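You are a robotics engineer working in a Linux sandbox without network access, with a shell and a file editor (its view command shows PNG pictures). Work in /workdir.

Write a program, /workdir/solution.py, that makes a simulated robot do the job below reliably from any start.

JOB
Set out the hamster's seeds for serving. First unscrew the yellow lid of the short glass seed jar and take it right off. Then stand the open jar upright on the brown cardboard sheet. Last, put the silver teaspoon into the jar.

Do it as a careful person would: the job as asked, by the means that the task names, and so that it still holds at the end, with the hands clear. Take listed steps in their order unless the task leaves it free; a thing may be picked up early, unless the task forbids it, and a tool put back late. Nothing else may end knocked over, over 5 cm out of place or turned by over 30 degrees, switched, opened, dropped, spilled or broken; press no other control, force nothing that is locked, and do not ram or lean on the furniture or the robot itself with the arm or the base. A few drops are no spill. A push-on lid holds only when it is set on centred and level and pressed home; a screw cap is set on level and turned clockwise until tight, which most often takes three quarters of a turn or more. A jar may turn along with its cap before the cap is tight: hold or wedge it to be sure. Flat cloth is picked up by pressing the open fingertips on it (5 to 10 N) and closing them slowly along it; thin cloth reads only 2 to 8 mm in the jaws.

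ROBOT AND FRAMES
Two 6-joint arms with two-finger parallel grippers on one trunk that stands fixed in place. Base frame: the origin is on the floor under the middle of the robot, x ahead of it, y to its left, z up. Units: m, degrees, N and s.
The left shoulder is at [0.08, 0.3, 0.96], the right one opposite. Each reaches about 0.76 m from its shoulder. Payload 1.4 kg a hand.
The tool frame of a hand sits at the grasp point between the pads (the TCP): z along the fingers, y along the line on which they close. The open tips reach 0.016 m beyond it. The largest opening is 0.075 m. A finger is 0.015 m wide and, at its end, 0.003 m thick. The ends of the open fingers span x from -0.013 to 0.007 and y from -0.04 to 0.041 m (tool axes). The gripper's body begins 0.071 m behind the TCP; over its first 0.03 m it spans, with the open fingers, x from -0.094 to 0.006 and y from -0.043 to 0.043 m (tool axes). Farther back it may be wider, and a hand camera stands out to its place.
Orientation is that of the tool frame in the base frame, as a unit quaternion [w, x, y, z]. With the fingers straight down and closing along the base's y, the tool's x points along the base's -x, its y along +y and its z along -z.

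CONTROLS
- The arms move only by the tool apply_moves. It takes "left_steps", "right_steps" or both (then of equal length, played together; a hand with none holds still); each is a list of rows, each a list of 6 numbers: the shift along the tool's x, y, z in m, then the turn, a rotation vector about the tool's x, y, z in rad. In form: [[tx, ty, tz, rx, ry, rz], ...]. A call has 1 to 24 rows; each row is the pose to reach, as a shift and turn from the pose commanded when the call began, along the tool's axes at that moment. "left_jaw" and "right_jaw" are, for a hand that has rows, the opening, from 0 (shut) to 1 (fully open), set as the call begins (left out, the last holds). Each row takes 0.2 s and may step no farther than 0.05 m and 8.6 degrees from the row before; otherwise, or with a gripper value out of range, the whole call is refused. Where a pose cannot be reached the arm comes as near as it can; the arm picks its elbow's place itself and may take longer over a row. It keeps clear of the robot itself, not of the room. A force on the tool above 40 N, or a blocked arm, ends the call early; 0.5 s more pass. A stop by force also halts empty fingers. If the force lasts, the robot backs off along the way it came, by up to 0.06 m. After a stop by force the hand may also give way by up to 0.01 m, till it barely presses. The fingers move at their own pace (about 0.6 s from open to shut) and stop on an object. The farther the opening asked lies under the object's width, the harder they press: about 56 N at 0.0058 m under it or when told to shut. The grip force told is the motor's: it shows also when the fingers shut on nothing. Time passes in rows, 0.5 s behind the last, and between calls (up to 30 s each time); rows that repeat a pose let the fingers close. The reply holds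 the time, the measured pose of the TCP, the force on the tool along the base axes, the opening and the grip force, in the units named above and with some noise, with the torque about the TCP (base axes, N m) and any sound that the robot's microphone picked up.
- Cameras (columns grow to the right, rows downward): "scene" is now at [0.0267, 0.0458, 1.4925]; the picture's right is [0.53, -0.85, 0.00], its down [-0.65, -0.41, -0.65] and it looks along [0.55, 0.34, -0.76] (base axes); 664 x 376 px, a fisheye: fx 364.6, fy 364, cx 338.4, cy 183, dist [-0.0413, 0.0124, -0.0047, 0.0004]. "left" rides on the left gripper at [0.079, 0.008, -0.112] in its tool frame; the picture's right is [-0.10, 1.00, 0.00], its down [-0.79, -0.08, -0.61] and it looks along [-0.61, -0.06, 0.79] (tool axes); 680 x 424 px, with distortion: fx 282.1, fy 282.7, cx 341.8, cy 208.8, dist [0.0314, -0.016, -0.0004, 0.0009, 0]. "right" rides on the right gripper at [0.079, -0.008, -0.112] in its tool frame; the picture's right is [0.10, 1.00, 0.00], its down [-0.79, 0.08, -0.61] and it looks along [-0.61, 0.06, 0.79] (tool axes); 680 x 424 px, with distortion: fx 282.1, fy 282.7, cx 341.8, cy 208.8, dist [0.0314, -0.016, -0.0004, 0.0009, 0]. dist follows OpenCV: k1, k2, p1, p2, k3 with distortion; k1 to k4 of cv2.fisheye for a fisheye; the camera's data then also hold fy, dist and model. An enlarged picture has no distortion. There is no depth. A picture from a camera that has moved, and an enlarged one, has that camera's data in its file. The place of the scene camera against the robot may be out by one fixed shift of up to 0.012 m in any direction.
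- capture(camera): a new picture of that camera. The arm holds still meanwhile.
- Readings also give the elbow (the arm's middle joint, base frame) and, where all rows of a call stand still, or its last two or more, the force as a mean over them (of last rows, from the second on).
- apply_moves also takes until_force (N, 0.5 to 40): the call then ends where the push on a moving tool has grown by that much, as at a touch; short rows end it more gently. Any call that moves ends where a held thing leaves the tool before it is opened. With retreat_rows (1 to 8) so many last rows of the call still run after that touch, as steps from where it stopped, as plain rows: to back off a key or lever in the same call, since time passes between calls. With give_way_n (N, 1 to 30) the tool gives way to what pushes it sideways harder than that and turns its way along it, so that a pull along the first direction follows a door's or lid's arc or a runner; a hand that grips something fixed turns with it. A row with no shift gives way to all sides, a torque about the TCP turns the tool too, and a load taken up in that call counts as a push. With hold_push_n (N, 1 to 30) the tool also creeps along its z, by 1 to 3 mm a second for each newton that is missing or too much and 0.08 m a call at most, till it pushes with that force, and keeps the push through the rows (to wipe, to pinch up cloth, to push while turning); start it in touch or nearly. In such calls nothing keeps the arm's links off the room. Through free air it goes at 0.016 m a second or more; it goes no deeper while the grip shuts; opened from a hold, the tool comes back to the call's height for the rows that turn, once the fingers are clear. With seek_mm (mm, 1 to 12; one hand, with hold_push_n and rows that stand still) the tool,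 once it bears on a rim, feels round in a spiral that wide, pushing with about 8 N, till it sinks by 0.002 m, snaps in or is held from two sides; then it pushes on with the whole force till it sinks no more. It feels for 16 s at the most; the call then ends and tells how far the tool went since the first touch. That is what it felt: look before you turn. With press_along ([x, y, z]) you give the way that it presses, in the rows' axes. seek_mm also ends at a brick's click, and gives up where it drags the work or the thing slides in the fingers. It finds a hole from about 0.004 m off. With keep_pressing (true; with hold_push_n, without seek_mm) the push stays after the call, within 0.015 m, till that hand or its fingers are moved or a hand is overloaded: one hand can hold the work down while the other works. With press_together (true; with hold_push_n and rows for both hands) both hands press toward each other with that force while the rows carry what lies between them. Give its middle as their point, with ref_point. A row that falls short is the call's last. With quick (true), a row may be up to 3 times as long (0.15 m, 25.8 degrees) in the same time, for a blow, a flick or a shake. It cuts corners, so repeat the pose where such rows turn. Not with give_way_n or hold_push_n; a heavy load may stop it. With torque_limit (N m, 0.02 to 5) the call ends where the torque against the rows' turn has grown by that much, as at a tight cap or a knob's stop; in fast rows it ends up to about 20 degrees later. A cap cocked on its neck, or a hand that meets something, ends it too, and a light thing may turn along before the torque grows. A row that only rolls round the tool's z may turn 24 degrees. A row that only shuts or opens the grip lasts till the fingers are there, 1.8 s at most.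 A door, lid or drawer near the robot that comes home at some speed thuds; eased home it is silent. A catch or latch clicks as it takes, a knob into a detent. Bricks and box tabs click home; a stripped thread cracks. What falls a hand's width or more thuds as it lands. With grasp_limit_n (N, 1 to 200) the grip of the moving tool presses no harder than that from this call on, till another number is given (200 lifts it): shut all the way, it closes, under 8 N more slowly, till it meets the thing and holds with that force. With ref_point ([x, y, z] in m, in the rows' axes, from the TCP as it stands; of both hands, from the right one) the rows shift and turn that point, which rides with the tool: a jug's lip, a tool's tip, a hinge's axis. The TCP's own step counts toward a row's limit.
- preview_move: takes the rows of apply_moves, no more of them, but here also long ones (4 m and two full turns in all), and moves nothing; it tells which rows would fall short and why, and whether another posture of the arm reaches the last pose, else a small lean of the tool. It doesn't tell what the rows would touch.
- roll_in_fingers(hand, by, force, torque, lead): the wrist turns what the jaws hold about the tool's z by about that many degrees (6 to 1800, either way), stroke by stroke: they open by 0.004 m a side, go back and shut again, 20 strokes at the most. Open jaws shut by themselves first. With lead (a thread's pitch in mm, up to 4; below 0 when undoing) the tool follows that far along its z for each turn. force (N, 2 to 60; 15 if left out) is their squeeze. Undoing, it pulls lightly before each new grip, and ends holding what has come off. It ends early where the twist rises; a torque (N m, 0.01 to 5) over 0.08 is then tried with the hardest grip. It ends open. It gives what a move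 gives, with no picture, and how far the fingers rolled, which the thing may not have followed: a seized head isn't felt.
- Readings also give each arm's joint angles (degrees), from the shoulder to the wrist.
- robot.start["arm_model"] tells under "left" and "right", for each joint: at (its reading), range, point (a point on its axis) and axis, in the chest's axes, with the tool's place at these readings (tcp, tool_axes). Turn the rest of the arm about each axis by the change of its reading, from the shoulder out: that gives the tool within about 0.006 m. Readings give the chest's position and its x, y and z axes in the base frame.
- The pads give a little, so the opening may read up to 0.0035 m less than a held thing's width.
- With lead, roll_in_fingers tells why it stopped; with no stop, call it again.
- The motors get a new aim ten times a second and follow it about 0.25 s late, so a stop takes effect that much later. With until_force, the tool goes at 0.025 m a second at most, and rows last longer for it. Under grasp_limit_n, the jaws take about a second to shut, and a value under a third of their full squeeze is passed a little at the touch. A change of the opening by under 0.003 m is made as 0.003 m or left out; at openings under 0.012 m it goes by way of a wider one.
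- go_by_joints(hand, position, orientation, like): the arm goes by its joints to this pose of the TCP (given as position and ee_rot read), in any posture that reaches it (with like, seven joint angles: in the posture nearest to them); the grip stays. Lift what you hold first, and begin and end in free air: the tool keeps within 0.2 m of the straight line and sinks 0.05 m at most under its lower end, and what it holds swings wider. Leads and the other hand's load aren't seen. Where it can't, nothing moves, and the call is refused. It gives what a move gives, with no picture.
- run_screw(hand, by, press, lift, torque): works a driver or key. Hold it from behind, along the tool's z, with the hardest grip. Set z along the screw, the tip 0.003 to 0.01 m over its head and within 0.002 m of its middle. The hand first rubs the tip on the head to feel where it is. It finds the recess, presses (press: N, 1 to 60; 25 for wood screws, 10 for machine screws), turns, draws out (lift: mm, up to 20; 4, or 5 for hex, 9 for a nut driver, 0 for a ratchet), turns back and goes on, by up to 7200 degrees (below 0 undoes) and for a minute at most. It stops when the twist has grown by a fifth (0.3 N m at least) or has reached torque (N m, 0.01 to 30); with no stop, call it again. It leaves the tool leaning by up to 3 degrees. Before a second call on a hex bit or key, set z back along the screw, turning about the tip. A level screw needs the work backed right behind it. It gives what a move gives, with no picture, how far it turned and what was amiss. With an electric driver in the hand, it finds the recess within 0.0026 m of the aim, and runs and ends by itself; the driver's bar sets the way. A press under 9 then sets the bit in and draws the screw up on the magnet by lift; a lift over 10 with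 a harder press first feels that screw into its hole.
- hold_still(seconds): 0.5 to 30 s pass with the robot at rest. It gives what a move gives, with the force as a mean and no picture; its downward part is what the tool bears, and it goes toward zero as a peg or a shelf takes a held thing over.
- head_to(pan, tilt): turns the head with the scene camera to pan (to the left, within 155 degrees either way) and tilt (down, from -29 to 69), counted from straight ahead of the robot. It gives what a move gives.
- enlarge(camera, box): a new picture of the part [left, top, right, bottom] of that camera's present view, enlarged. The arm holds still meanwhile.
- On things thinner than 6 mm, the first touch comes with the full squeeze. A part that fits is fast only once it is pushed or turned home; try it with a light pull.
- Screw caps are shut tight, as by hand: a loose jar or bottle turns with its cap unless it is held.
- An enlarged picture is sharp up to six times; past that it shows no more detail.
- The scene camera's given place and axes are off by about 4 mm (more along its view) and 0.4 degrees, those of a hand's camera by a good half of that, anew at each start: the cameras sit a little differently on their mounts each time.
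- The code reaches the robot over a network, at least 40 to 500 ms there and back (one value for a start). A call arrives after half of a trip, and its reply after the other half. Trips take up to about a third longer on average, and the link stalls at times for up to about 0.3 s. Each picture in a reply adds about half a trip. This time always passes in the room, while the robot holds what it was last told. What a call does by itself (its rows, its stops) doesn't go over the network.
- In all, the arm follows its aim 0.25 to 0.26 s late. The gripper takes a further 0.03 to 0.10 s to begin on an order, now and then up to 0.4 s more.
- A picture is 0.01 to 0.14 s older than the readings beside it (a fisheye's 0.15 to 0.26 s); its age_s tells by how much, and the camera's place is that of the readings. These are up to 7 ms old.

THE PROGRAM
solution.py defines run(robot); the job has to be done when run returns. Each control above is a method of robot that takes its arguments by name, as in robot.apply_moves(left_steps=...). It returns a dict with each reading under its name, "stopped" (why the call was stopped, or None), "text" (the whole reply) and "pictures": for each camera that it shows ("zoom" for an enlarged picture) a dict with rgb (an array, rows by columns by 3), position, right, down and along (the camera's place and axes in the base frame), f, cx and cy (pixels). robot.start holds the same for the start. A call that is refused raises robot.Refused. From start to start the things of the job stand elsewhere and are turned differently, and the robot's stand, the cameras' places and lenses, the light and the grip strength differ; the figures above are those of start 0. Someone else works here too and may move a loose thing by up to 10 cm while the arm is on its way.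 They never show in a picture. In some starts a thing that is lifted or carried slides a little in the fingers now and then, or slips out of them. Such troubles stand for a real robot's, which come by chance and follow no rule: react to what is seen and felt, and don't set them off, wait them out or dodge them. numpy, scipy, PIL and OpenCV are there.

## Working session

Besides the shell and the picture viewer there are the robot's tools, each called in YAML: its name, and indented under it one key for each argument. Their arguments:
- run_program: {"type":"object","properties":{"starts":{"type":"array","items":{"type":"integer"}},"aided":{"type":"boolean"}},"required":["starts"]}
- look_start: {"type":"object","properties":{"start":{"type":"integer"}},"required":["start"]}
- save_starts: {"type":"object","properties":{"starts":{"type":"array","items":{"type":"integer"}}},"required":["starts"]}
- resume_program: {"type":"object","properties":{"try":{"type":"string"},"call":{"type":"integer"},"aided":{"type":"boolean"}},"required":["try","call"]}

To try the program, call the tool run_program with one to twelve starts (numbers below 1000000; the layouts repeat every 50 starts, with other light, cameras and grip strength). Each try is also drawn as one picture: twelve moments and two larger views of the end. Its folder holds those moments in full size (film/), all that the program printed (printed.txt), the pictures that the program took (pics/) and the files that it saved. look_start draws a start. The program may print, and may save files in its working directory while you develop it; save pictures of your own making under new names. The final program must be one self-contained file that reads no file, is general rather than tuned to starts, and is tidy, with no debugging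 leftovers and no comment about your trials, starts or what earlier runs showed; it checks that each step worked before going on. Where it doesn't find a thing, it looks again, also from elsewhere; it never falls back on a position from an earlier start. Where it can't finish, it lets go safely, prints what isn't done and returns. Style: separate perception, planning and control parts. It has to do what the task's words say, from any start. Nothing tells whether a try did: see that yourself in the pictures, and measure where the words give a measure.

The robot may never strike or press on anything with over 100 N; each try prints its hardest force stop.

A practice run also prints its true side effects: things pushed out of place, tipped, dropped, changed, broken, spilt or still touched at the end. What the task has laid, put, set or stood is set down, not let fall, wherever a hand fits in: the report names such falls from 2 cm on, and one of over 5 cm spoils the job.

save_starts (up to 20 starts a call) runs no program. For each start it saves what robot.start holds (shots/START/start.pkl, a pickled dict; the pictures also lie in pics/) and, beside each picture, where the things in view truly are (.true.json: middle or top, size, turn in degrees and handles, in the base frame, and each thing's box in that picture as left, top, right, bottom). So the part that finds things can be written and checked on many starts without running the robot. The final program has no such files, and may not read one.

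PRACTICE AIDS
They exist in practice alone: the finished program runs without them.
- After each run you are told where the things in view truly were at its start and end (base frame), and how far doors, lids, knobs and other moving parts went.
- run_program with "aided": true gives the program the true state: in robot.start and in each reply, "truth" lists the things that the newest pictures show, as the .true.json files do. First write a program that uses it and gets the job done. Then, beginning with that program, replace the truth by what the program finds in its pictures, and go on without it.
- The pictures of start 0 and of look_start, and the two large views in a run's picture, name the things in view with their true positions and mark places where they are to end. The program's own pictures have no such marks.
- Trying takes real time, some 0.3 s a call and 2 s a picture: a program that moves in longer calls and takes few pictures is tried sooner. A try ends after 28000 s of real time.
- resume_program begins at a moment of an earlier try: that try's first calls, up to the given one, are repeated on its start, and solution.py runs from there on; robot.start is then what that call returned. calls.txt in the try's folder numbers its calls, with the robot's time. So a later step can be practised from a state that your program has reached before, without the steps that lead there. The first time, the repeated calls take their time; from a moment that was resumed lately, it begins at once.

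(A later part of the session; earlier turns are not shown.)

View /tmp/m.jpg

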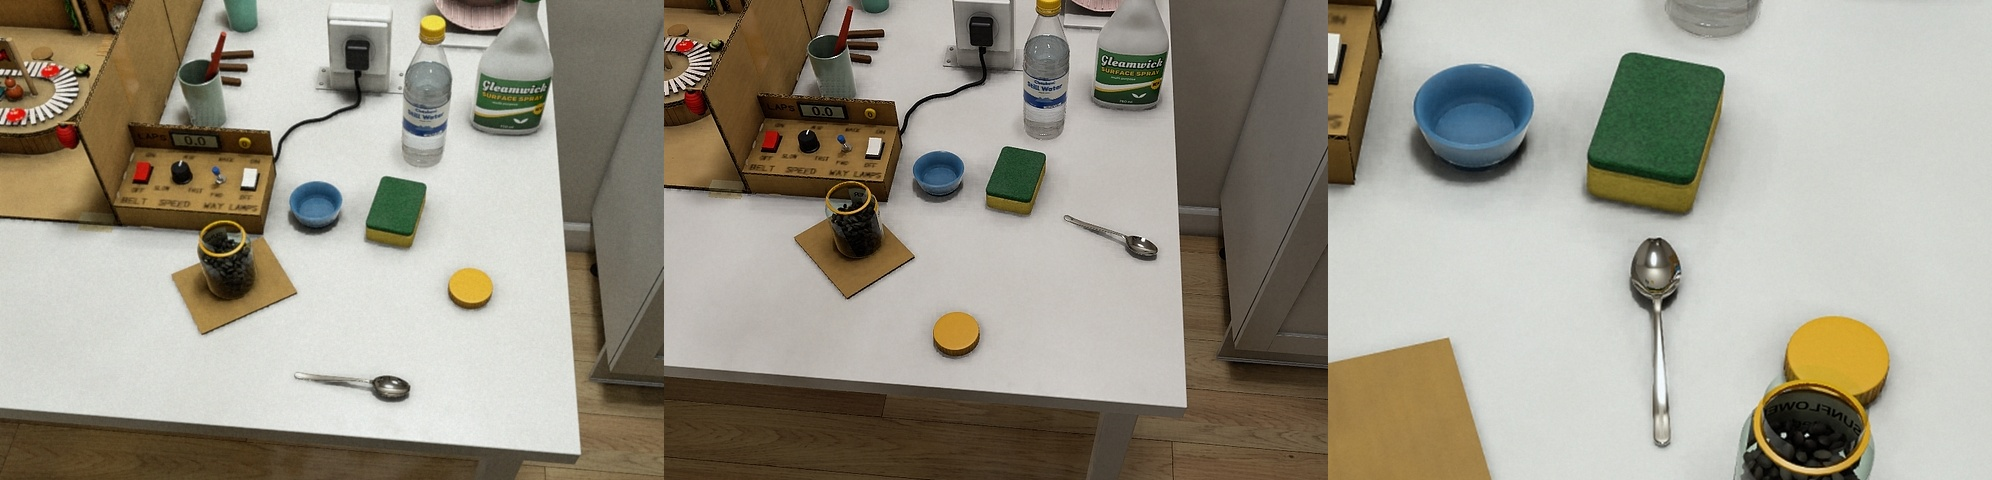

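```bash
cd /workdir; wc -l src/*.py; cat src/a_geometry.py src/b_model.py
```

```text
  212 src/a_geometry.py
  163 src/b_model.py
  439 src/c_perception.py
  399 src/d_planning.py
  161 src/e_control.py
  453 src/f_job.py
 1827 total
"""Open the seed jar, stand it on the cardboard sheet and put the teaspoon into it."""
import contextlib
import copy
import functools
import heapq
import itertools
from collections import namedtuple

import cv2
import numpy as np
from scipy import ndimage
from scipy.spatial.transform import Rotation, Slerp

# Sizes of the things of the job (m); heights count from the surface they stand on.
JAR_RADIUS, JAR_HEIGHT = 0.033, 0.098
LID_RADIUS, LID_BOTTOM, LID_TOP = 0.028, 0.086, 0.101
COLLAR_RADIUS, COLLAR_HEIGHT = 0.026, 0.0835  # the yellow ring that stays on the jar's neck
SHEET_SIZE, SHEET_THICKNESS = np.array([0.132, 0.106]), 0.004
SPOON_PROFILE = np.array([  # place along the spoon, half width, height
    (-0.069, 0.003, 0.003), (-0.05, 0.0045, 0.002), (-0.035, 0.004, 0.0045), (-0.02, 0.003, 0.0075),
    (0.0, 0.0022, 0.0115), (0.022, 0.002, 0.0125), (0.028, 0.008, 0.011), (0.036, 0.013, 0.01),
    (0.046, 0.0145, 0.0095), (0.058, 0.0118, 0.009), (0.069, 0.004, 0.0085)])
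BOWL, SPOON_TIP = np.array([0.046, 0.0, 0.007]), np.array([0.069, 0.0, 0.0085])
SPOON_ENDS = np.array([(-0.045, 0.0, 0.007), BOWL])
USUAL_TABLE_HEIGHT = 0.75
JAW_SPAN = 0.075
HANDS = ("left", "right")
UP = np.array([0.0, 0.0, 1.0])


class Trouble(Exception):
    """A step could not be done."""


# ======================================================================= geometry

Pose = namedtuple("Pose", "p R")


def turn(vector):
    return cv2.Rodrigues(np.asarray(vector, float))[0]


def turn_vector(matrix):
    return Rotation.from_matrix(matrix).as_rotvec()


def about(axis, degrees):
    return turn(np.eye(3)["xyz".index(axis)] * np.radians(degrees))


def unit(v):
    return v / (np.linalg.norm(v, axis=-1, keepdims=True) + 1e-12)


def level(heading):
    """Horizontal unit vector(s) for a heading in degrees."""
    a = np.radians(heading)
    return np.stack([np.cos(a), np.sin(a), 0 * a], -1)


def heading_of(v):
    return float(np.degrees(np.arctan2(v[1], v[0])))


def at(xy, z):
    return np.array([xy[0], xy[1], z])


def tool_axes(heading, pitch, roll=0.0):
    """Fingers along `heading`, `pitch` degrees below level; at no roll the camera is underneath."""
    return about("z", heading) @ about("y", 90 + pitch) @ about("z", roll)


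def ring(radius, z, degrees=np.arange(0, 360, 20)):
    return radius * level(degrees) + z * UP


def shifted(pose, shift):
    return Pose(pose.p + shift, pose.R)


def backed(pose, distance):
    return shifted(pose, -distance * pose.R[:, 2])


def placed(pose, points):
    """Points (or balls) given in a pose's frame, in the base frame."""
    return np.concatenate([points[..., :3] @ pose.R.T + pose.p, points[..., 3:]], -1)


def within(pose, points):
    """Points of the base frame, in a pose's frame."""
    return (points - pose.p) @ pose.R


def chained(outer, inner):
    return Pose(placed(outer, inner.p), outer.R @ inner.R)


def relative(outer, pose):
    return Pose(within(outer, pose.p), outer.R.T @ pose.R)


def nudged(pose, error):
    return Pose(pose.p + error[:3], turn(error[3:]) @ pose.R)


def gap(a, b):
    """Distance (m) and angle (degrees) between two poses."""
    return np.linalg.norm(a.p - b.p), np.degrees(np.linalg.norm(turn_vector(a.R.T @ b.R)))


def straight(a, b, step=0.02, degrees=5.0):
    """Poses along the straight way from a (left out) to b."""
    distance, angle = gap(a, b)
    count = int(max(1, np.ceil(distance / step), np.ceil(angle / degrees)))
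    parts = np.arange(1, count + 1) / count
    turns = Slerp([0, 1], Rotation.from_matrix([a.R, b.R]))(parts).as_matrix()
    return [Pose(a.p + (b.p - a.p) * s, R) for s, R in zip(parts, turns)]


class Lens:
    """The inner geometry of a picture's camera."""

    def __init__(self, picture):
        self.model = picture.get("model")
        self.dist = np.asarray(picture.get("dist", np.zeros(5)), float)
        self.focal = np.array([picture["f"], picture.get("fy", picture["f"])])
        self.centre = np.array([picture["cx"], picture["cy"]])

    def pixels(self, local):
        x, y, z = np.moveaxis(local, -1, 0)
        if self.model == "fisheye":
            r = np.hypot(x, y) + 1e-12
            t = np.arctan2(r, z)
            scale = t * np.polyval([*self.dist[::-1], 1], t * t) / r
            return np.stack([x * scale, y * scale], -1) * self.focal + self.centre
        k1, k2, p1, p2, k3 = self.dist
        u, v = x / np.maximum(z, 1e-3), y / np.maximum(z, 1e-3)
        r2 = np.minimum(u * u + v * v, 2.5)
        scale = 1 + k1 * r2 + k2 * r2 ** 2 + k3 * r2 ** 3
        return np.stack([u * scale + 2 * p1 * u * v + p2 * (r2 + 2 * u * u),
                         v * scale + p1 * (r2 + 2 * v * v) + 2 * p2 * u * v], -1) * self.focal + self.centre


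class Camera(namedtuple("Camera", "p R lens")):
    """A lens at a place; the columns of R are the picture's right, down and along."""

    def project(self, points):
        return self.lens.pixels(within(self, np.asarray(points)))


class Kinematics:
    """One arm: base yaw, three pitch joints, wrist yaw and wrist roll (angles in degrees)."""

    MASSES = np.array([1.3, 1.0, 0.45, 0.4, 0.6])
    FINGERS_DOWN = np.array([0.0, 0.0, 90.0, 90.0, 90.0, 0.0])

    def __init__(self, model, chest):
        axes = np.array(model["axis"])
        self.real = np.linalg.norm(axes, axis=1) > 0.5
        self.limits = np.array(model["range"])[self.real]
        self.zero = np.array(model["at"])[self.real]
        self.points, self.axes = np.array(model["point"])[self.real] + chest, unit(axes[self.real])
        self.tool = Pose(np.array(model["tcp"]) + chest,
                         Rotation.from_matrix(np.array(model["tool_axes"]).T).as_matrix())
        self.tool, self.points, self.axes = self.chain(self.FINGERS_DOWN)
        self.zero = self.FINGERS_DOWN
        self.base = self.points[0]

    def chain(self, q):
        """The tool's pose, and each joint's place and axis."""
        R, t, points, axes = np.eye(3), np.zeros(3), [], []
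        for point, axis, angle in zip(self.points, self.axes, np.radians(q - self.zero)):
            points.append(R @ point + t)
            axes.append(R @ axis)
            step = turn(axis * angle)
            R, t = R @ step, R @ (point - step @ point) + t
        return Pose(R @ self.tool.p + t, R @ self.tool.R), np.array(points), np.array(axes)

    def forward(self, q):
        return self.chain(q)[0]

    def weight_torques(self, q):
        tool, points, axes = self.chain(q)
        centres = np.array([points[1:3].mean(0), points[2:4].mean(0), points[4], points[5],
                            (points[5] + tool.p) / 2])
        weights = -9.8 * self.MASSES[:, None] * UP
        return np.array([axes[j] @ np.cross(centres - points[j], weights)[max(j - 1, 0):].sum(0)
                         for j in range(6)])

    def inverse(self, pose):
        """Joint angles for a pose, and the degrees they leave to the nearest limit (below 0: unreachable)."""
        wrist0 = at(self.points[5], self.points[4][2])
        spin = pose.R @ self.tool.R.T
        wrist = pose.p + spin @ (wrist0 - self.tool.p) - self.base
        yaw = heading_of(wrist)
        pitch, swing, roll = Rotation.from_matrix(about("z", -yaw) @ spin).as_euler("YXZ", degrees=True)
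        target = (about("z", -yaw) @ wrist + about("y", pitch) @ (self.points[3] - wrist0)
                  + self.base - self.points[1])
        upper, fore = (complex(v[2], v[0]) for v in np.diff(self.points[1:4], axis=0))
        target = complex(target[2], target[0])
        cosine = (abs(target) ** 2 - abs(upper) ** 2 - abs(fore) ** 2) / (2 * abs(upper) * abs(fore))
        bend = np.arccos(np.clip(cosine, -1, 1))
        elbow = bend - np.angle(fore / upper)
        shoulder, elbow = np.degrees([np.angle(target / (upper + fore * np.exp(1j * elbow))), elbow])
        signs = np.sign([self.axes[0, 2], 1, 1, 1, self.axes[4, 0], self.axes[5, 2]])
        change = np.array([yaw, shoulder, elbow, (pitch + 270) % 360 - 270 - shoulder - elbow, swing, roll])
        q = self.zero + signs * change
        slack = min((q - self.limits[:, 0]).min(), (self.limits[:, 1] - q).min())
        return q, min(slack, np.degrees(bend) - 8, 900 * (1 - cosine) - 1)


# ======================================================================= shapes

def box(xs, ys, zs):
    return np.array(list(itertools.product(xs, ys, zs)))


def hand_parts(opening):
    """Convex parts of a gripper, as corner points in its tool frame."""
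    parts = [box((-0.094, 0.004), (-0.047, 0.047), (-0.1, -0.068))]
    for side in (-1, 1):
        sections = [box((top, 0.006), side * (opening / 2 + np.array([0, thick])), [z]) for z, top, thick in
                    ((0.016, -0.011, 0.003), (-0.042, -0.054, 0.02), (-0.062, -0.094, 0.027), (-0.072, -0.094, 0.027))]
        parts += [np.vstack(sections[:2]), np.vstack(sections[1:])]
    return parts


@functools.lru_cache(64)
def hand_balls(opening):
    """Balls (x, y, z, radius) in the tool frame that cover a gripper, its camera and its wrist."""
    balls = [(0.079, 0, -0.112, 0.02), (0.04, 0, -0.122, 0.012), (-0.044, 0, -0.115, 0.036),
             (-0.044, 0, -0.167, 0.04)]
    balls += [(x, y, -0.082, 0.014) for x in (-0.082, -0.044, -0.005) for y in (-0.034, 0, 0.034)]
    for side in (-1, 1):
        for z, xs, thick in ((0.012, (-0.008, 0.003), 0.004), (-0.012, (-0.025, 0.002), 0.009),
                             (-0.036, (-0.046, -0.022, 0.002), 0.016), (-0.05, (-0.066, 0.002), 0.021),
                             (-0.065, (-0.09, -0.068, -0.044, -0.02, 0.002), 0.025)):
            balls += [(x, side * (opening / 2 + y), z, 0.004) for x in xs for y in {0.003, thick - 0.001}]
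    return np.array(balls)


def arm_balls(kinematics, q):
    """Balls (x, y, z, radius) in the base frame that cover an arm's links."""
    points = kinematics.chain(q)[1]
    centres = np.vstack([np.linspace(points[1], points[2], 8), np.linspace(points[2], points[3], 8)])
    radii = np.r_[np.linspace(0.04, 0.055, 8), np.linspace(0.055, 0.045, 8)]
    return np.vstack([np.c_[centres, radii], [*points[4], 0.04]])


def spoon_parts():
    sections = [box([along], (-half, half), (z - 0.001, z + 0.001)) for along, half, z in SPOON_PROFILE]
    return ([np.vstack(pair) for pair in zip(sections[:5], sections[1:6])]
            + [np.vstack([*sections[5:], box((0.036, 0.056), (0.0,), (0.002,))])])


SHAPES = {  # convex parts of each thing in its own frame, whose origin is on the surface it stands on
    "jar": [np.vstack([ring(JAR_RADIUS, 0), ring(JAR_RADIUS, 0.075), ring(LID_RADIUS, LID_TOP)])],
    "lid": [np.vstack([ring(LID_RADIUS, 0), ring(LID_RADIUS, LID_TOP - LID_BOTTOM)])],
    "sheet": [box((-1, 1), (-1, 1), (0, 1)) * at(SHEET_SIZE / 2, SHEET_THICKNESS)],
    "spoon": spoon_parts(),
}
SPOON_BALLS = np.array([(along, 0, z, half) for along, half, z in SPOON_PROFILE])


# ======================================================================= estimation

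class Belief:
    """One Gaussian over the robot's calibration errors and the places of the things."""

    def __init__(self):
        self.x, self.P, self.index = np.zeros(0), np.zeros((0, 0)), {}

    def __getitem__(self, name):
        return self.x[self.index[name]]

    def __contains__(self, name):
        return name in self.index

    def having(self, x):
        other = Belief()
        other.x, other.P, other.index = x, self.P, self.index
        return other

    def pose(self, name):
        """Where a thing stands. The table's entry is the x, y and z of its near right corner and its turn;
        the entry of a thing on it is x, y, the height over the table and its turn."""
        x, y, z, yaw = self[name]
        return Pose(np.array([x, y, z + (name != "table") * self["table"][2]]), turn(yaw * UP))

    def reset(self, name, mean, spread):
        if name not in self.index:
            self.index[name] = len(self.x) + np.arange(len(mean))
            self.x, self.P = np.pad(self.x, (0, len(mean))), np.pad(self.P, (0, len(mean)))
        i = self.index[name]
        self.x[i], self.P[i], self.P[:, i] = mean, 0, 0
        self.P[i, i] = np.square(spread)

    def loosen(self, name, spread, keep=1.0):
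        """Let an entry drift: it keeps that share of its value and gains that much spread."""
        i = self.index[name]
        self.x[i] *= keep
        self.P[i] *= keep
        self.P[:, i] *= keep
        self.P[i, i] += np.square(spread)

    def slopes(self, function, names):
        """The value of function(belief) and its derivatives by the named entries."""
        value = function(self)
        slopes = np.zeros((len(value), len(self.x)))
        for i in np.concatenate([self.index[name] for name in set(names)]):
            x = self.x.copy()
            x[i] += 1e-5
            slopes[:, i] = (function(self.having(x)) - value) / 1e-5
        return value, slopes

    def solved(self, slopes, misfit, noise):
        """Mean and covariance after measuring slopes @ (x - mean) = misfit."""
        gain = np.linalg.solve(slopes @ self.P @ slopes.T + noise, slopes @ self.P).T
        P = self.P - gain @ slopes @ self.P
        return self.x + gain @ misfit, (P + P.T) / 2

    def require(self, function, names, spread):
        """Take in that function(belief) is zero, give or take spread."""
        value, slopes = self.slopes(function, names)
        self.x, self.P = self.solved(slopes, -value, np.diag(np.square(spread) * np.ones(len(value))))


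class ArmModel:
    """Relates an arm's readings to where its tool truly is: joint offsets, sag and a local rest."""

    OFFSET_SPREAD = np.radians([0.8, 0.8, 0.8, 2.5, 2.0, 1.5])
    SAG = np.radians([0.0, 0.08, 0.08, 0.6, 0.6, 0.6])
    MOUNT_SPREAD = np.array([0.0012] * 3 + [0.0025] * 3)
    REST_SPREAD = np.array([0.0015] * 3 + [0.005] * 3)

    def __init__(self, name, kinematics, belief):
        self.kinematics = kinematics
        self.names = self.offsets, self.sag, self.rest, self.mount = [
            f"{name} {part}" for part in ("offsets", "sag", "rest", "mount")]
        belief.reset(self.offsets, np.zeros(6), self.OFFSET_SPREAD)
        belief.reset(self.sag, np.ones(6), np.full(6, 0.5))
        belief.reset(self.rest, np.zeros(6), self.REST_SPREAD)
        belief.reset(self.mount, np.zeros(6), self.MOUNT_SPREAD)

    def joint_errors(self, belief, torques):
        return np.degrees(belief[self.offsets] + belief[self.sag] * self.SAG * torques)

    def corrector(self, q, read):
        """A function from a belief to the true pose of the tool for these readings."""
        torques, ideal = self.kinematics.weight_torques(q), self.kinematics.forward(q)

        def true_pose(belief):
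            bent = self.kinematics.forward(q + self.joint_errors(belief, torques))
            return nudged(Pose(read.p + bent.p - ideal.p, bent.R @ ideal.R.T @ read.R), belief[self.rest])
        return true_pose

    def joints_for(self, belief, pose):
        """The joint readings at which the tool truly has this pose, and their slack to the limits."""
        q, slack = self.kinematics.inverse(nudged(pose, -belief[self.rest]))
        q = q - self.joint_errors(belief, self.kinematics.weight_torques(q))
        low, high = self.kinematics.limits.T
        return q, min(slack, (q - low).min(), (high - q).min())

    def sweep(self, a, b):
        """Postures from a (left out) to b, close enough together for one row each."""
        poses = [self.kinematics.forward(q) for q in np.linspace(a, b, 7)]
        distance, angle = 6 * np.max([gap(*pair) for pair in zip(poses, poses[1:])], axis=0)
        return list(np.linspace(a, b, int(max(distance / 0.028, angle / 5, np.abs(b - a).max() / 6)) + 2)[1:])

    def travelled(self, belief, degrees):
        keep = np.exp(-degrees / 60)
        belief.loosen(self.rest, self.REST_SPREAD * np.sqrt(1 - keep ** 2), keep)
```

```bash
cd /workdir; cat src/c_perception.py
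```

```text
# ======================================================================= perception: pictures

WORK_AREA = np.array([[0.24, -0.42], [0.86, 0.56]])
FAR = 9.0


def sample(image, pixels, outside=0.0):
    pixels = np.asarray(pixels, np.float32)
    flat = pixels.reshape(-1, pixels.shape[-2], 2)
    values = cv2.remap(image.astype(np.float32, copy=False), flat[..., 0], flat[..., 1], cv2.INTER_LINEAR,
                       borderValue=[outside] * 3)
    return values.reshape(pixels.shape[:-1] + image.shape[2:])


def ramp(x, low, high):
    return np.clip((x - low) / (high - low), 0, 1)


def disc(radius):
    return cv2.getStructuringElement(cv2.MORPH_ELLIPSE, (2 * int(round(radius)) + 1,) * 2)


def fill_hull(image, pixels, value):
    cv2.fillConvexPoly(image, cv2.convexHull(np.round(np.clip(pixels, -3000, 3000)).astype(np.int32)), value)


def silhouette(size, parts):
    """The mask of convex parts that are given by the pixels of their corners."""
    mask = np.zeros(size, np.uint8)
    for corners in parts:
        fill_hull(mask, corners, 1)
    return mask


def warmth(rgb):
    return (rgb[..., 0] - rgb[..., 2]) / (rgb[..., 0] + rgb[..., 2] + 0.04)


def yellowness(rgb):
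    red, green = rgb[..., 0], rgb[..., 1]
    return ramp(warmth(rgb) + 0.12 * ramp(green, 0.65, 0.8), 0.42, 0.55) * ramp(green / (red + 0.01), 0.4, 0.5) * ramp(red, 0.07, 0.14)


def tanness(rgb):
    red, green = rgb[..., 0], rgb[..., 1]
    return ramp(warmth(rgb), 0.09, 0.17) * ramp(red, 0.3, 0.45) * ramp(red - green, -0.03, 0.0)


def streakiness(rgb, radius):
    """Warm lines that are less than about twice so many pixels wide."""
    return ramp(cv2.morphologyEx(warmth(rgb), cv2.MORPH_TOPHAT, disc(radius)), 0.06, 0.2)


def colourfulness(rgb):
    return np.ptp(rgb, axis=-1) / (rgb.max(-1) + 0.15)


def paleness(rgb):
    return ramp(rgb.min(-1), 0.5, 0.7) * ramp(colourfulness(rgb), 0.2, 0.12)


class View:
    """A picture with its colours balanced, its camera as a function of the belief, and what is hidden in it."""

    def __init__(self, picture, correct, names):
        self.lens, self.names = Lens(picture), list(names)
        axes = np.array([picture["right"], picture["down"], picture["along"]]).T
        self.told = Pose(np.asarray(picture["position"], float), Rotation.from_matrix(axes).as_matrix())
        self.correct = correct
        rgb = cv2.GaussianBlur(picture["rgb"].astype(np.float32), (0, 0), 0.7)
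        palest = rgb.min(2)
        self.rgb = rgb / np.maximum(np.median(rgb[palest >= np.percentile(palest, 88)], axis=0), 40)
        self.depth = np.full(palest.shape, FAR, np.float32)  # how far each pixel sees before something hides the rest

    @property
    def open(self):
        return self.depth == FAR

    def camera(self, belief):
        return Camera(*self.correct(belief, self.told), self.lens)

    def behind(self, belief, parts=(), balls=()):
        """A copy of the view in which these convex parts and balls hide what is behind them."""
        camera, hulls = self.camera(belief), []
        for corners in parts:
            edges = ((corners[:, None] + corners) / 2).reshape(-1, 3)
            edges = edges[within(camera, edges)[:, 2] > 0.01]
            if len(edges) > 2:
                hulls.append(edges)
        for ball in balls:
            ray = ball[:3] - camera.p
            if unit(ray) @ camera.R[:, 2] > 0.4 and np.linalg.norm(ray) > 2 * ball[3]:
                across = unit(np.cross(ray, camera.R[:, 1]))
                hulls.append(ball[:3] + ring(ball[3], 0)[:, :2] @ [across, np.cross(across, unit(ray))])
        depth = np.full_like(self.depth, FAR)
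        for distance, i in sorted(((np.linalg.norm(hull.mean(0) - camera.p), i) for i, hull in enumerate(hulls)), reverse=True):
            fill_hull(depth, camera.project(hulls[i]), distance)
        view = copy.copy(self)
        view.depth = np.minimum(self.depth, cv2.erode(depth, disc(4)))
        return view


class TopView:
    """A view redrawn from straight above, true to scale at one height over the table (rows: y, columns: x)."""

    def __init__(self, view, belief, height, area=WORK_AREA, cell=0.002):
        self.camera, self.origin, self.cell = view.camera(belief), area[0], cell
        xs, ys = (np.arange(low, high, cell) for low, high in area.T)
        self.places = np.stack(np.meshgrid(xs, ys, belief["table"][2] + height), -1)[:, :, 0]
        pixels = self.camera.project(self.places)
        ahead = unit(self.places - self.camera.p) @ self.camera.R[:, 2] > 0.55
        self.rgb, self.open = sample(view.rgb, pixels), (sample(view.open, pixels) > 0.99) & ahead
        self.inland = within(belief.pose("table"), self.places)[..., :2].min(-1)

    def blur(self, image, width):
        return cv2.GaussianBlur(image, (0, 0), width / self.cell)

    def stamp(self, parts):
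        reach = int(0.11 / self.cell)
        return silhouette((2 * reach + 1,) * 2, [part[:, :2] / self.cell + reach for part in parts])

    def search(self, inside, around, shape, margin, turns=(0,), weight=1.0, doubt=1.0):
        """The place on the table and the turn (degrees) at which a shape fits best, and how well (up to 1)."""
        pixel, degrees, score = best_match(inside, around, self.open, shape, margin / self.cell, turns,
                                           weight * (self.inland > 0), doubt)
        return Sighting(self.origin + pixel * self.cell, degrees, score)


Sighting = namedtuple("Sighting", "xy yaw score")


def best_match(inside, around, seen, shape, margin, turns, weight, doubt=1.0):
    """The pixel and turn at which a shape best lies on `inside` and a border around it on `around`, and that score.
    Hidden pixels count as a poor match, with `doubt` times the weight of the others."""
    border = cv2.dilate(shape, disc(2 * margin)) - cv2.dilate(shape, disc(margin))
    counts = np.where(seen, 1, doubt).astype(np.float32)
    pairs = [(np.where(seen, image, unseen).astype(np.float32) * counts, mask.astype(np.float32) / mask.sum())
             for image, unseen, mask in ((inside, 0.3, shape), (1.5 * (around - 1), -0.2, border))]

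    def mean_under(image, mask):
        total = cv2.filter2D(image, -1, mask, borderType=cv2.BORDER_CONSTANT)
        return total if doubt == 1 else total / cv2.filter2D(counts, -1, mask)

    matches = []
    for degrees in turns:
        spin = cv2.getRotationMatrix2D([len(shape) // 2] * 2, -float(degrees), 1)
        scores = weight * sum(mean_under(image, cv2.warpAffine(mask, spin, mask.shape)) for image, mask in pairs)
        row, column = np.unravel_index(np.argmax(scores), scores.shape)
        matches.append((np.array([column, row]), degrees, scores[row, column]))
    return max(matches, key=lambda match: match[2])


# ======================================================================= perception: finding things

def sight_table(view, belief):
    """The x and y of the near right corner of the pale table top."""
    top = TopView(view, belief, 0.0, cell=0.004)
    pale = cv2.morphologyEx(((paleness(top.rgb) > 0.6) & top.open).astype(np.uint8), cv2.MORPH_OPEN, disc(3))
    labels, count = ndimage.label(pale)
    if not count:
        return None
    table = labels == np.argmax(np.bincount(labels.ravel())[1:]) + 1
    near = np.percentile(table.argmax(1)[table.any(1)], 30)
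    right = np.percentile(table.argmax(0)[table.any(0)], 30)
    return top.origin + np.array([near, right]) * top.cell


def seeds_beneath(view, top, height):
    """For each place of a top view, how surely dark seeds show where a jar's shoulder would be."""
    shoulders = top.places + 0.028 * unit((top.camera.p - top.places) * [1, 1, 0]) + (0.072 - height) * UP
    light = sample(view.rgb, top.camera.project(shoulders)).mean(-1)
    return ramp(cv2.erode(cv2.blur(light, (3, 3)), disc(2)), 0.33, 0.18)


def sight_shut_jar(view, belief):
    top = TopView(view, belief, 0.092)
    return top.search(yellowness(top.rgb), ramp(colourfulness(top.rgb), 0.45, 0.3), top.stamp(SHAPES["lid"]), 0.008,
                      weight=seeds_beneath(view, top, 0.092))


def sight_open_jar(view, belief):
    top = TopView(view, belief, COLLAR_HEIGHT)
    streaks = streakiness(top.rgb, 2) * ramp(top.rgb[..., 0], 0.15, 0.3)
    collar = top.stamp([ring(COLLAR_RADIUS + 0.001, 0)]) - top.stamp([ring(COLLAR_RADIUS - 0.002, 0)])
    return top.search(cv2.dilate(streaks, disc(1)), (1 - streaks) * (1 - yellowness(top.rgb)), collar, 0.004,
                      weight=seeds_beneath(view, top, COLLAR_HEIGHT))


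def sight_lid(view, belief):
    top = TopView(view, belief, 0.008)
    return top.search(ramp(warmth(top.rgb), 0.15, 0.3) * ramp(top.rgb[..., 0], 0.55, 0.7), paleness(top.rgb),
                      top.stamp(SHAPES["lid"]), 0.008)


def sight_sheet(view, belief):
    top = TopView(view, belief, SHEET_THICKNESS, cell=0.003)
    top.open &= top.inland > 0
    return top.search(tanness(top.rgb), paleness(top.rgb), top.stamp(SHAPES["sheet"]), 0.007, range(0, 180, 6))


def sight_spoon(view, belief, near=None, reach=0.04):
    """Looks all over the table, or more closely within reach of an earlier pose. Steel shows by its fine detail."""
    if near is None:
        top, turns, weight, darkest = TopView(view, belief, 0.007), range(0, 360, 5), 1.0, 0.3
    else:
        top = TopView(view, belief, 0.007, near.p[:2] + [[-0.12], [0.12]], 0.001)
        turns, darkest = heading_of(near.R[:, 0]) + np.arange(-16, 17, 2), 0.1
        weight = np.linalg.norm((top.places - near.p)[..., :2], axis=-1) < reach
    top.open &= top.inland > 0.004
    light = top.rgb.mean(-1)
    detail = top.blur(np.abs(light - top.blur(light, 0.002)) / (top.blur(light, 0.006) + 0.05), 0.001)
    detail = cv2.morphologyEx(detail, cv2.MORPH_CLOSE, disc(0.005 / top.cell))
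    grain = np.percentile(detail[top.open], 30) if top.open.any() else 0
    steel = ramp(detail - grain, 0.015, 0.065) * ramp(colourfulness(top.rgb), 0.4, 0.25)
    return top.search(steel, (1 - steel) * ramp(light, darkest, 1.7 * darkest), top.stamp(SHAPES["spoon"]), 0.007,
                      turns, weight, 1.0 if near is None else 0.2)


def clutter_heights(view, belief, cell=0.01):
    """How high something may stand at each place of the work area: up to where bare table shows behind it."""
    top = TopView(view, belief, 0.0, cell=cell)
    covered = cv2.morphologyEx(((paleness(view.rgb) < 0.4) * view.open).astype(np.uint8), cv2.MORPH_OPEN, disc(1))
    standing, heights = top.open & (top.inland > 0.012), np.zeros(top.open.shape)
    for height in np.arange(0, 0.25, cell):
        standing &= sample(covered, top.camera.project(top.places + height * UP), outside=1.0) > 0.5
        heights += cell * standing
    return heights


def change(view, earlier):
    """How surely each pixel shows something that an earlier picture of the same view lacks, soft shadows aside."""
    ratio = np.log((view.rgb + 0.1) / (earlier.rgb + 0.1))
    shade = cv2.medianBlur(np.clip(128 + 80 * ratio.mean(-1), 0, 255).astype(np.uint8), 121) / 80 - 1.6
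    return ramp(np.abs(ratio - shade[..., None]).max(-1), 0.1, 0.3)


def sight_spoon_aloft(view, earlier, belief, spoon, reach):
    """The pixel of the spoon's bowl within about `reach` of where this pose puts it, and how well it matched."""
    camera = view.camera(belief)
    bowl, scale = camera.project(placed(spoon, BOWL)), view.lens.focal[0] / np.linalg.norm(spoon.p - camera.p)
    half = int(0.1 * scale)
    shape = silhouette((2 * half + 1,) * 2,
                       [camera.project(placed(spoon, part)) - bowl + half for part in SHAPES["spoon"][2:]])
    away = np.linalg.norm(np.moveaxis(np.indices(view.open.shape)[::-1], 0, -1) - bowl, axis=-1) / scale
    new = change(view, earlier)
    pixel, _, score = best_match(new, 1 - new, view.open, shape, 0.003 * scale, range(-24, 25, 4),
                                 np.maximum(1 - 0.3 * (away / reach) ** 2, 0))
    return pixel, score


def handle_over_jar(view, earlier, belief):
    """How well something new that sticks out of the jar's mouth shows, leaning in whichever way (up to 1)."""
    heights = np.linspace(0.004, 0.026, 12)[:, None]
    lines = np.array([(JAR_HEIGHT + heights) * UP + (out + heights * out / 0.04) * level(azimuth)
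                      for azimuth in range(0, 360, 8) for out in np.arange(0, 0.025, 0.003)])
    return sample(change(view, earlier) * view.open, view.camera(belief).project(placed(belief.pose("jar"), lines))).mean(1).max()


# ======================================================================= perception: fitting outlines

Trace = namedtuple("Trace", "points pixels normals ranges")  # a border: on the thing, in the picture, and how far off


class Outline:
    """The visible border of a thing. `curves` gives, in the thing's frame, lines of points with a point
    on their inner side; `member` is 1 on the thing; `contrast` drops across its border."""

    least_drop, least_share, searched = 0.06, 0.45, True

    @staticmethod
    def response(image, pixels, steps):
        return sample(image, pixels - steps) - sample(image, pixels + steps)

    def trace(self, belief, camera):
        pose = belief.pose(self.name)
        points, pixels, normals = [np.zeros((0, 3))], [np.zeros((0, 2))], [np.zeros((0, 2))]
        for line, inner in self.curves(within(pose, camera.p)):
            seen = camera.project(placed(pose, line))
            normal = unit(np.gradient(seen, axis=0))[:, ::-1] * [1, -1]
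            inward = camera.project(placed(pose, line + 0.002 * unit(inner - line))) - seen
            ahead = unit(placed(pose, line) - camera.p) @ camera.R[:, 2] > 0.55
            points.append(line[ahead])
            pixels.append(seen[ahead])
            normals.append((normal * -np.sign((normal * inward).sum(1, keepdims=True)))[ahead])
        points, pixels, normals = map(np.concatenate, (points, pixels, normals))
        return Trace(points, pixels, normals, np.linalg.norm(placed(pose, points) - camera.p, axis=1))


class LidOutline(Outline):
    """The lid on the jar, together with the collar under it."""

    name, inset = "jar", 2
    member = staticmethod(yellowness)

    @staticmethod
    def contrast(rgb):
        return rgb[..., 0] - 2 * rgb[..., 2]

    @staticmethod
    def curves(eye):
        facing, middle = heading_of(eye), (LID_BOTTOM + LID_TOP) / 2 * UP
        half = np.degrees(np.arccos(min(LID_RADIUS / (np.hypot(*eye[:2]) + 1e-9), 1)))
        near = facing + np.linspace(-0.88, 0.88, 20) * half
        far = facing + 180 + np.linspace(-0.92, 0.92, 24) * (180 - half)
        curves = [(ring(LID_RADIUS, LID_TOP, far if eye[2] > LID_TOP else near), middle)]
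        if half > 25:
            curves.append((ring(COLLAR_RADIUS + 0.0015, COLLAR_HEIGHT - 0.001, near), middle))
            curves += [(np.linspace(ring(LID_RADIUS, LID_BOTTOM + 0.003, side), ring(LID_RADIUS, LID_TOP - 0.003, side), 8),
                        middle) for side in (facing - half, facing + half)]
        return curves


class CollarOutline(Outline):
    """The collar of the open jar: a thin line, not a border."""

    name, inset, least_share = "jar", 0, 0.35
    contrast = staticmethod(warmth)

    @staticmethod
    def member(rgb):
        return cv2.dilate(streakiness(rgb, 6), disc(1))

    @staticmethod
    def response(image, pixels, steps):
        depth = steps + 3.5 * unit(steps)
        return sample(image, pixels) - (sample(image, pixels - depth) + sample(image, pixels + depth)) / 2

    @staticmethod
    def curves(eye):
        return [(ring(COLLAR_RADIUS, COLLAR_HEIGHT, np.arange(0, 360, 6)), COLLAR_HEIGHT * UP)]


class SheetOutline(Outline):
    name, inset = "sheet", 2
    member = staticmethod(tanness)

    @staticmethod
    def contrast(rgb):
        return rgb[..., 0] - rgb[..., 2]

    @staticmethod
    def curves(eye):
        corners = np.array([[1, 1, 1], [1, -1, 1], [-1, -1, 1], [-1, 1, 1], [1, 1, 1]]) * at(SHEET_SIZE / 2, SHEET_THICKNESS)
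        if eye[2] < 0.2 * np.linalg.norm(eye):
            return []
        return [(np.linspace(a, b, 18)[1:-1], SHEET_THICKNESS * UP) for a, b in zip(corners, corners[1:])]


class EdgeOutline(Outline):
    """One of the two table edges that meet at its near right corner."""

    name, inset = "table", 2
    member = staticmethod(paleness)
    least_drop, searched = 0.12, False

    def __init__(self, axis, length):
        self.line = np.linspace(0.02, length, int(length * 90))[:, None] * np.eye(3)[axis]

    @staticmethod
    def contrast(rgb):
        return rgb.min(-1)

    def curves(self, eye):
        return [(self.line, self.line + [0.01, 0.01, 0])] if eye[2] > 0.04 else []


def best_shift(view, outline, member, trace, reach):
    """The shift of an outline in the picture at which it best borders on its colour."""
    steps = np.arange(-reach, reach + 1, max(1.0, reach / 20))
    shifts = np.stack(np.meshgrid(steps, steps), -1).reshape(-1, 1, 2)
    score = (outline.response(member, trace.pixels + shifts, (2.5 + reach / 15) * trace.normals)
             * (sample(view.depth, trace.pixels + shifts) > trace.ranges)).mean(1)
    return shifts[np.argmax(score - 0.02 * np.linalg.norm(shifts[:, 0], axis=1) / reach), 0]


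def find_edges(view, outline, member, contrast, trace, window):
    """How far out along each normal the border lies, whether it was found, and whether it was in view."""
    steps, pixels, normals = np.arange(-window, window + 0.1, 0.25), trace.pixels, trace.normals[:, None]
    track = pixels[:, None] + normals * steps[:, None]
    drop = outline.response(contrast, track, normals)
    on_thing = sample(member, track - outline.inset * normals)
    best, rows = np.argmax(drop * on_thing, axis=1), np.arange(len(pixels))
    near = np.clip(best[:, None] + np.arange(-5, 6), 0, len(steps) - 1)
    weight = np.maximum(drop[rows[:, None], near] - 0.6 * drop[rows, best, None], 1e-9)
    offsets = (steps[near] * weight).sum(1) / weight.sum(1)
    visible = sample(view.depth, pixels[:, None] + normals * [[-3], [0], [3]]).min(1) > trace.ranges
    found = (visible & (drop[rows, best] > outline.least_drop) & (on_thing[rows, best] > 0.4)
             & (best > 0) & (best < len(steps) - 1))
    return offsets, found, visible


def fit_outlines(belief, view, outlines):
    """Fit the belief to the borders seen in a picture. Returns the fitted belief, how far that is from the old
    one (in standard deviations), and for each outline in view the share of it that was met."""
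    images = {o: (o.member(view.rgb), o.contrast(view.rgb)) for o in outlines}
    guess, P, shares, surprise = belief.having(belief.x.copy()), belief.P, {}, 0.0
    for stage, window in enumerate((7, 6, 4, 3, 2.5)):
        traces = {o: o.trace(guess, view.camera(guess)) for o in outlines}
        traces, blocks, shares = {o: t for o, t in traces.items() if len(t.points) >= 8}, [], {}
        if not traces:
            break

        def outward(b):
            camera = view.camera(b)
            return np.concatenate([(camera.project(placed(b.pose(o.name), t.points)) * t.normals).sum(1)
                                   for o, t in traces.items()])
        slopes = guess.slopes(outward, [*view.names, "table", *(o.name for o in outlines)])[1]
        ends = np.cumsum([len(t.points) for t in traces.values()])
        for (outline, trace), rows in zip(traces.items(), np.split(slopes, ends)):
            doubt = np.sqrt(((rows @ P) * rows).sum(1)).mean()
            shift, width = np.zeros(2), window
            if outline.searched and stage == 0:
                shift = best_shift(view, outline, images[outline][0], trace, np.clip(3.5 * doubt, 12, 70))
            elif not outline.searched:
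                if stage == 0 and blocks:
                    continue
                width = np.clip(3 * doubt, window, 25)
            offsets, found, visible = find_edges(view, outline, *images[outline],
                                                 trace._replace(pixels=trace.pixels + shift), width)
            if visible.sum() < max(8, 0.3 * len(visible) * outline.searched):
                continue
            shares[outline] = (found & (np.abs(offsets) < 1.5)).sum() / visible.sum()
            if found.sum() >= max(6, outline.least_share * visible.sum()):
                blocks.append((rows[found], (offsets + trace.normals @ shift)[found]))
        if not blocks:
            break
        rows, offsets = (np.concatenate(v) for v in zip(*blocks))
        group = np.concatenate([np.full(len(b[1]), i) for i, b in enumerate(blocks)])
        misfit, scale = offsets + rows @ (guess.x - belief.x), np.ones(len(offsets))
        for _ in range(4):
            noise = np.diag(scale * 1.2 ** 2) + 0.5 ** 2 * (group[:, None] == group)
            x, P = belief.solved(rows, misfit, noise)
            scale = 1 + ((misfit - rows @ (x - belief.x)) / (window / 3)) ** 4
        guess = belief.having(x)
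        surprise = np.sqrt(max((x - belief.x) @ np.linalg.pinv(belief.P, 1e-12, True) @ (x - belief.x), 0))
    guess.P = P
    return guess, surprise, shares
```

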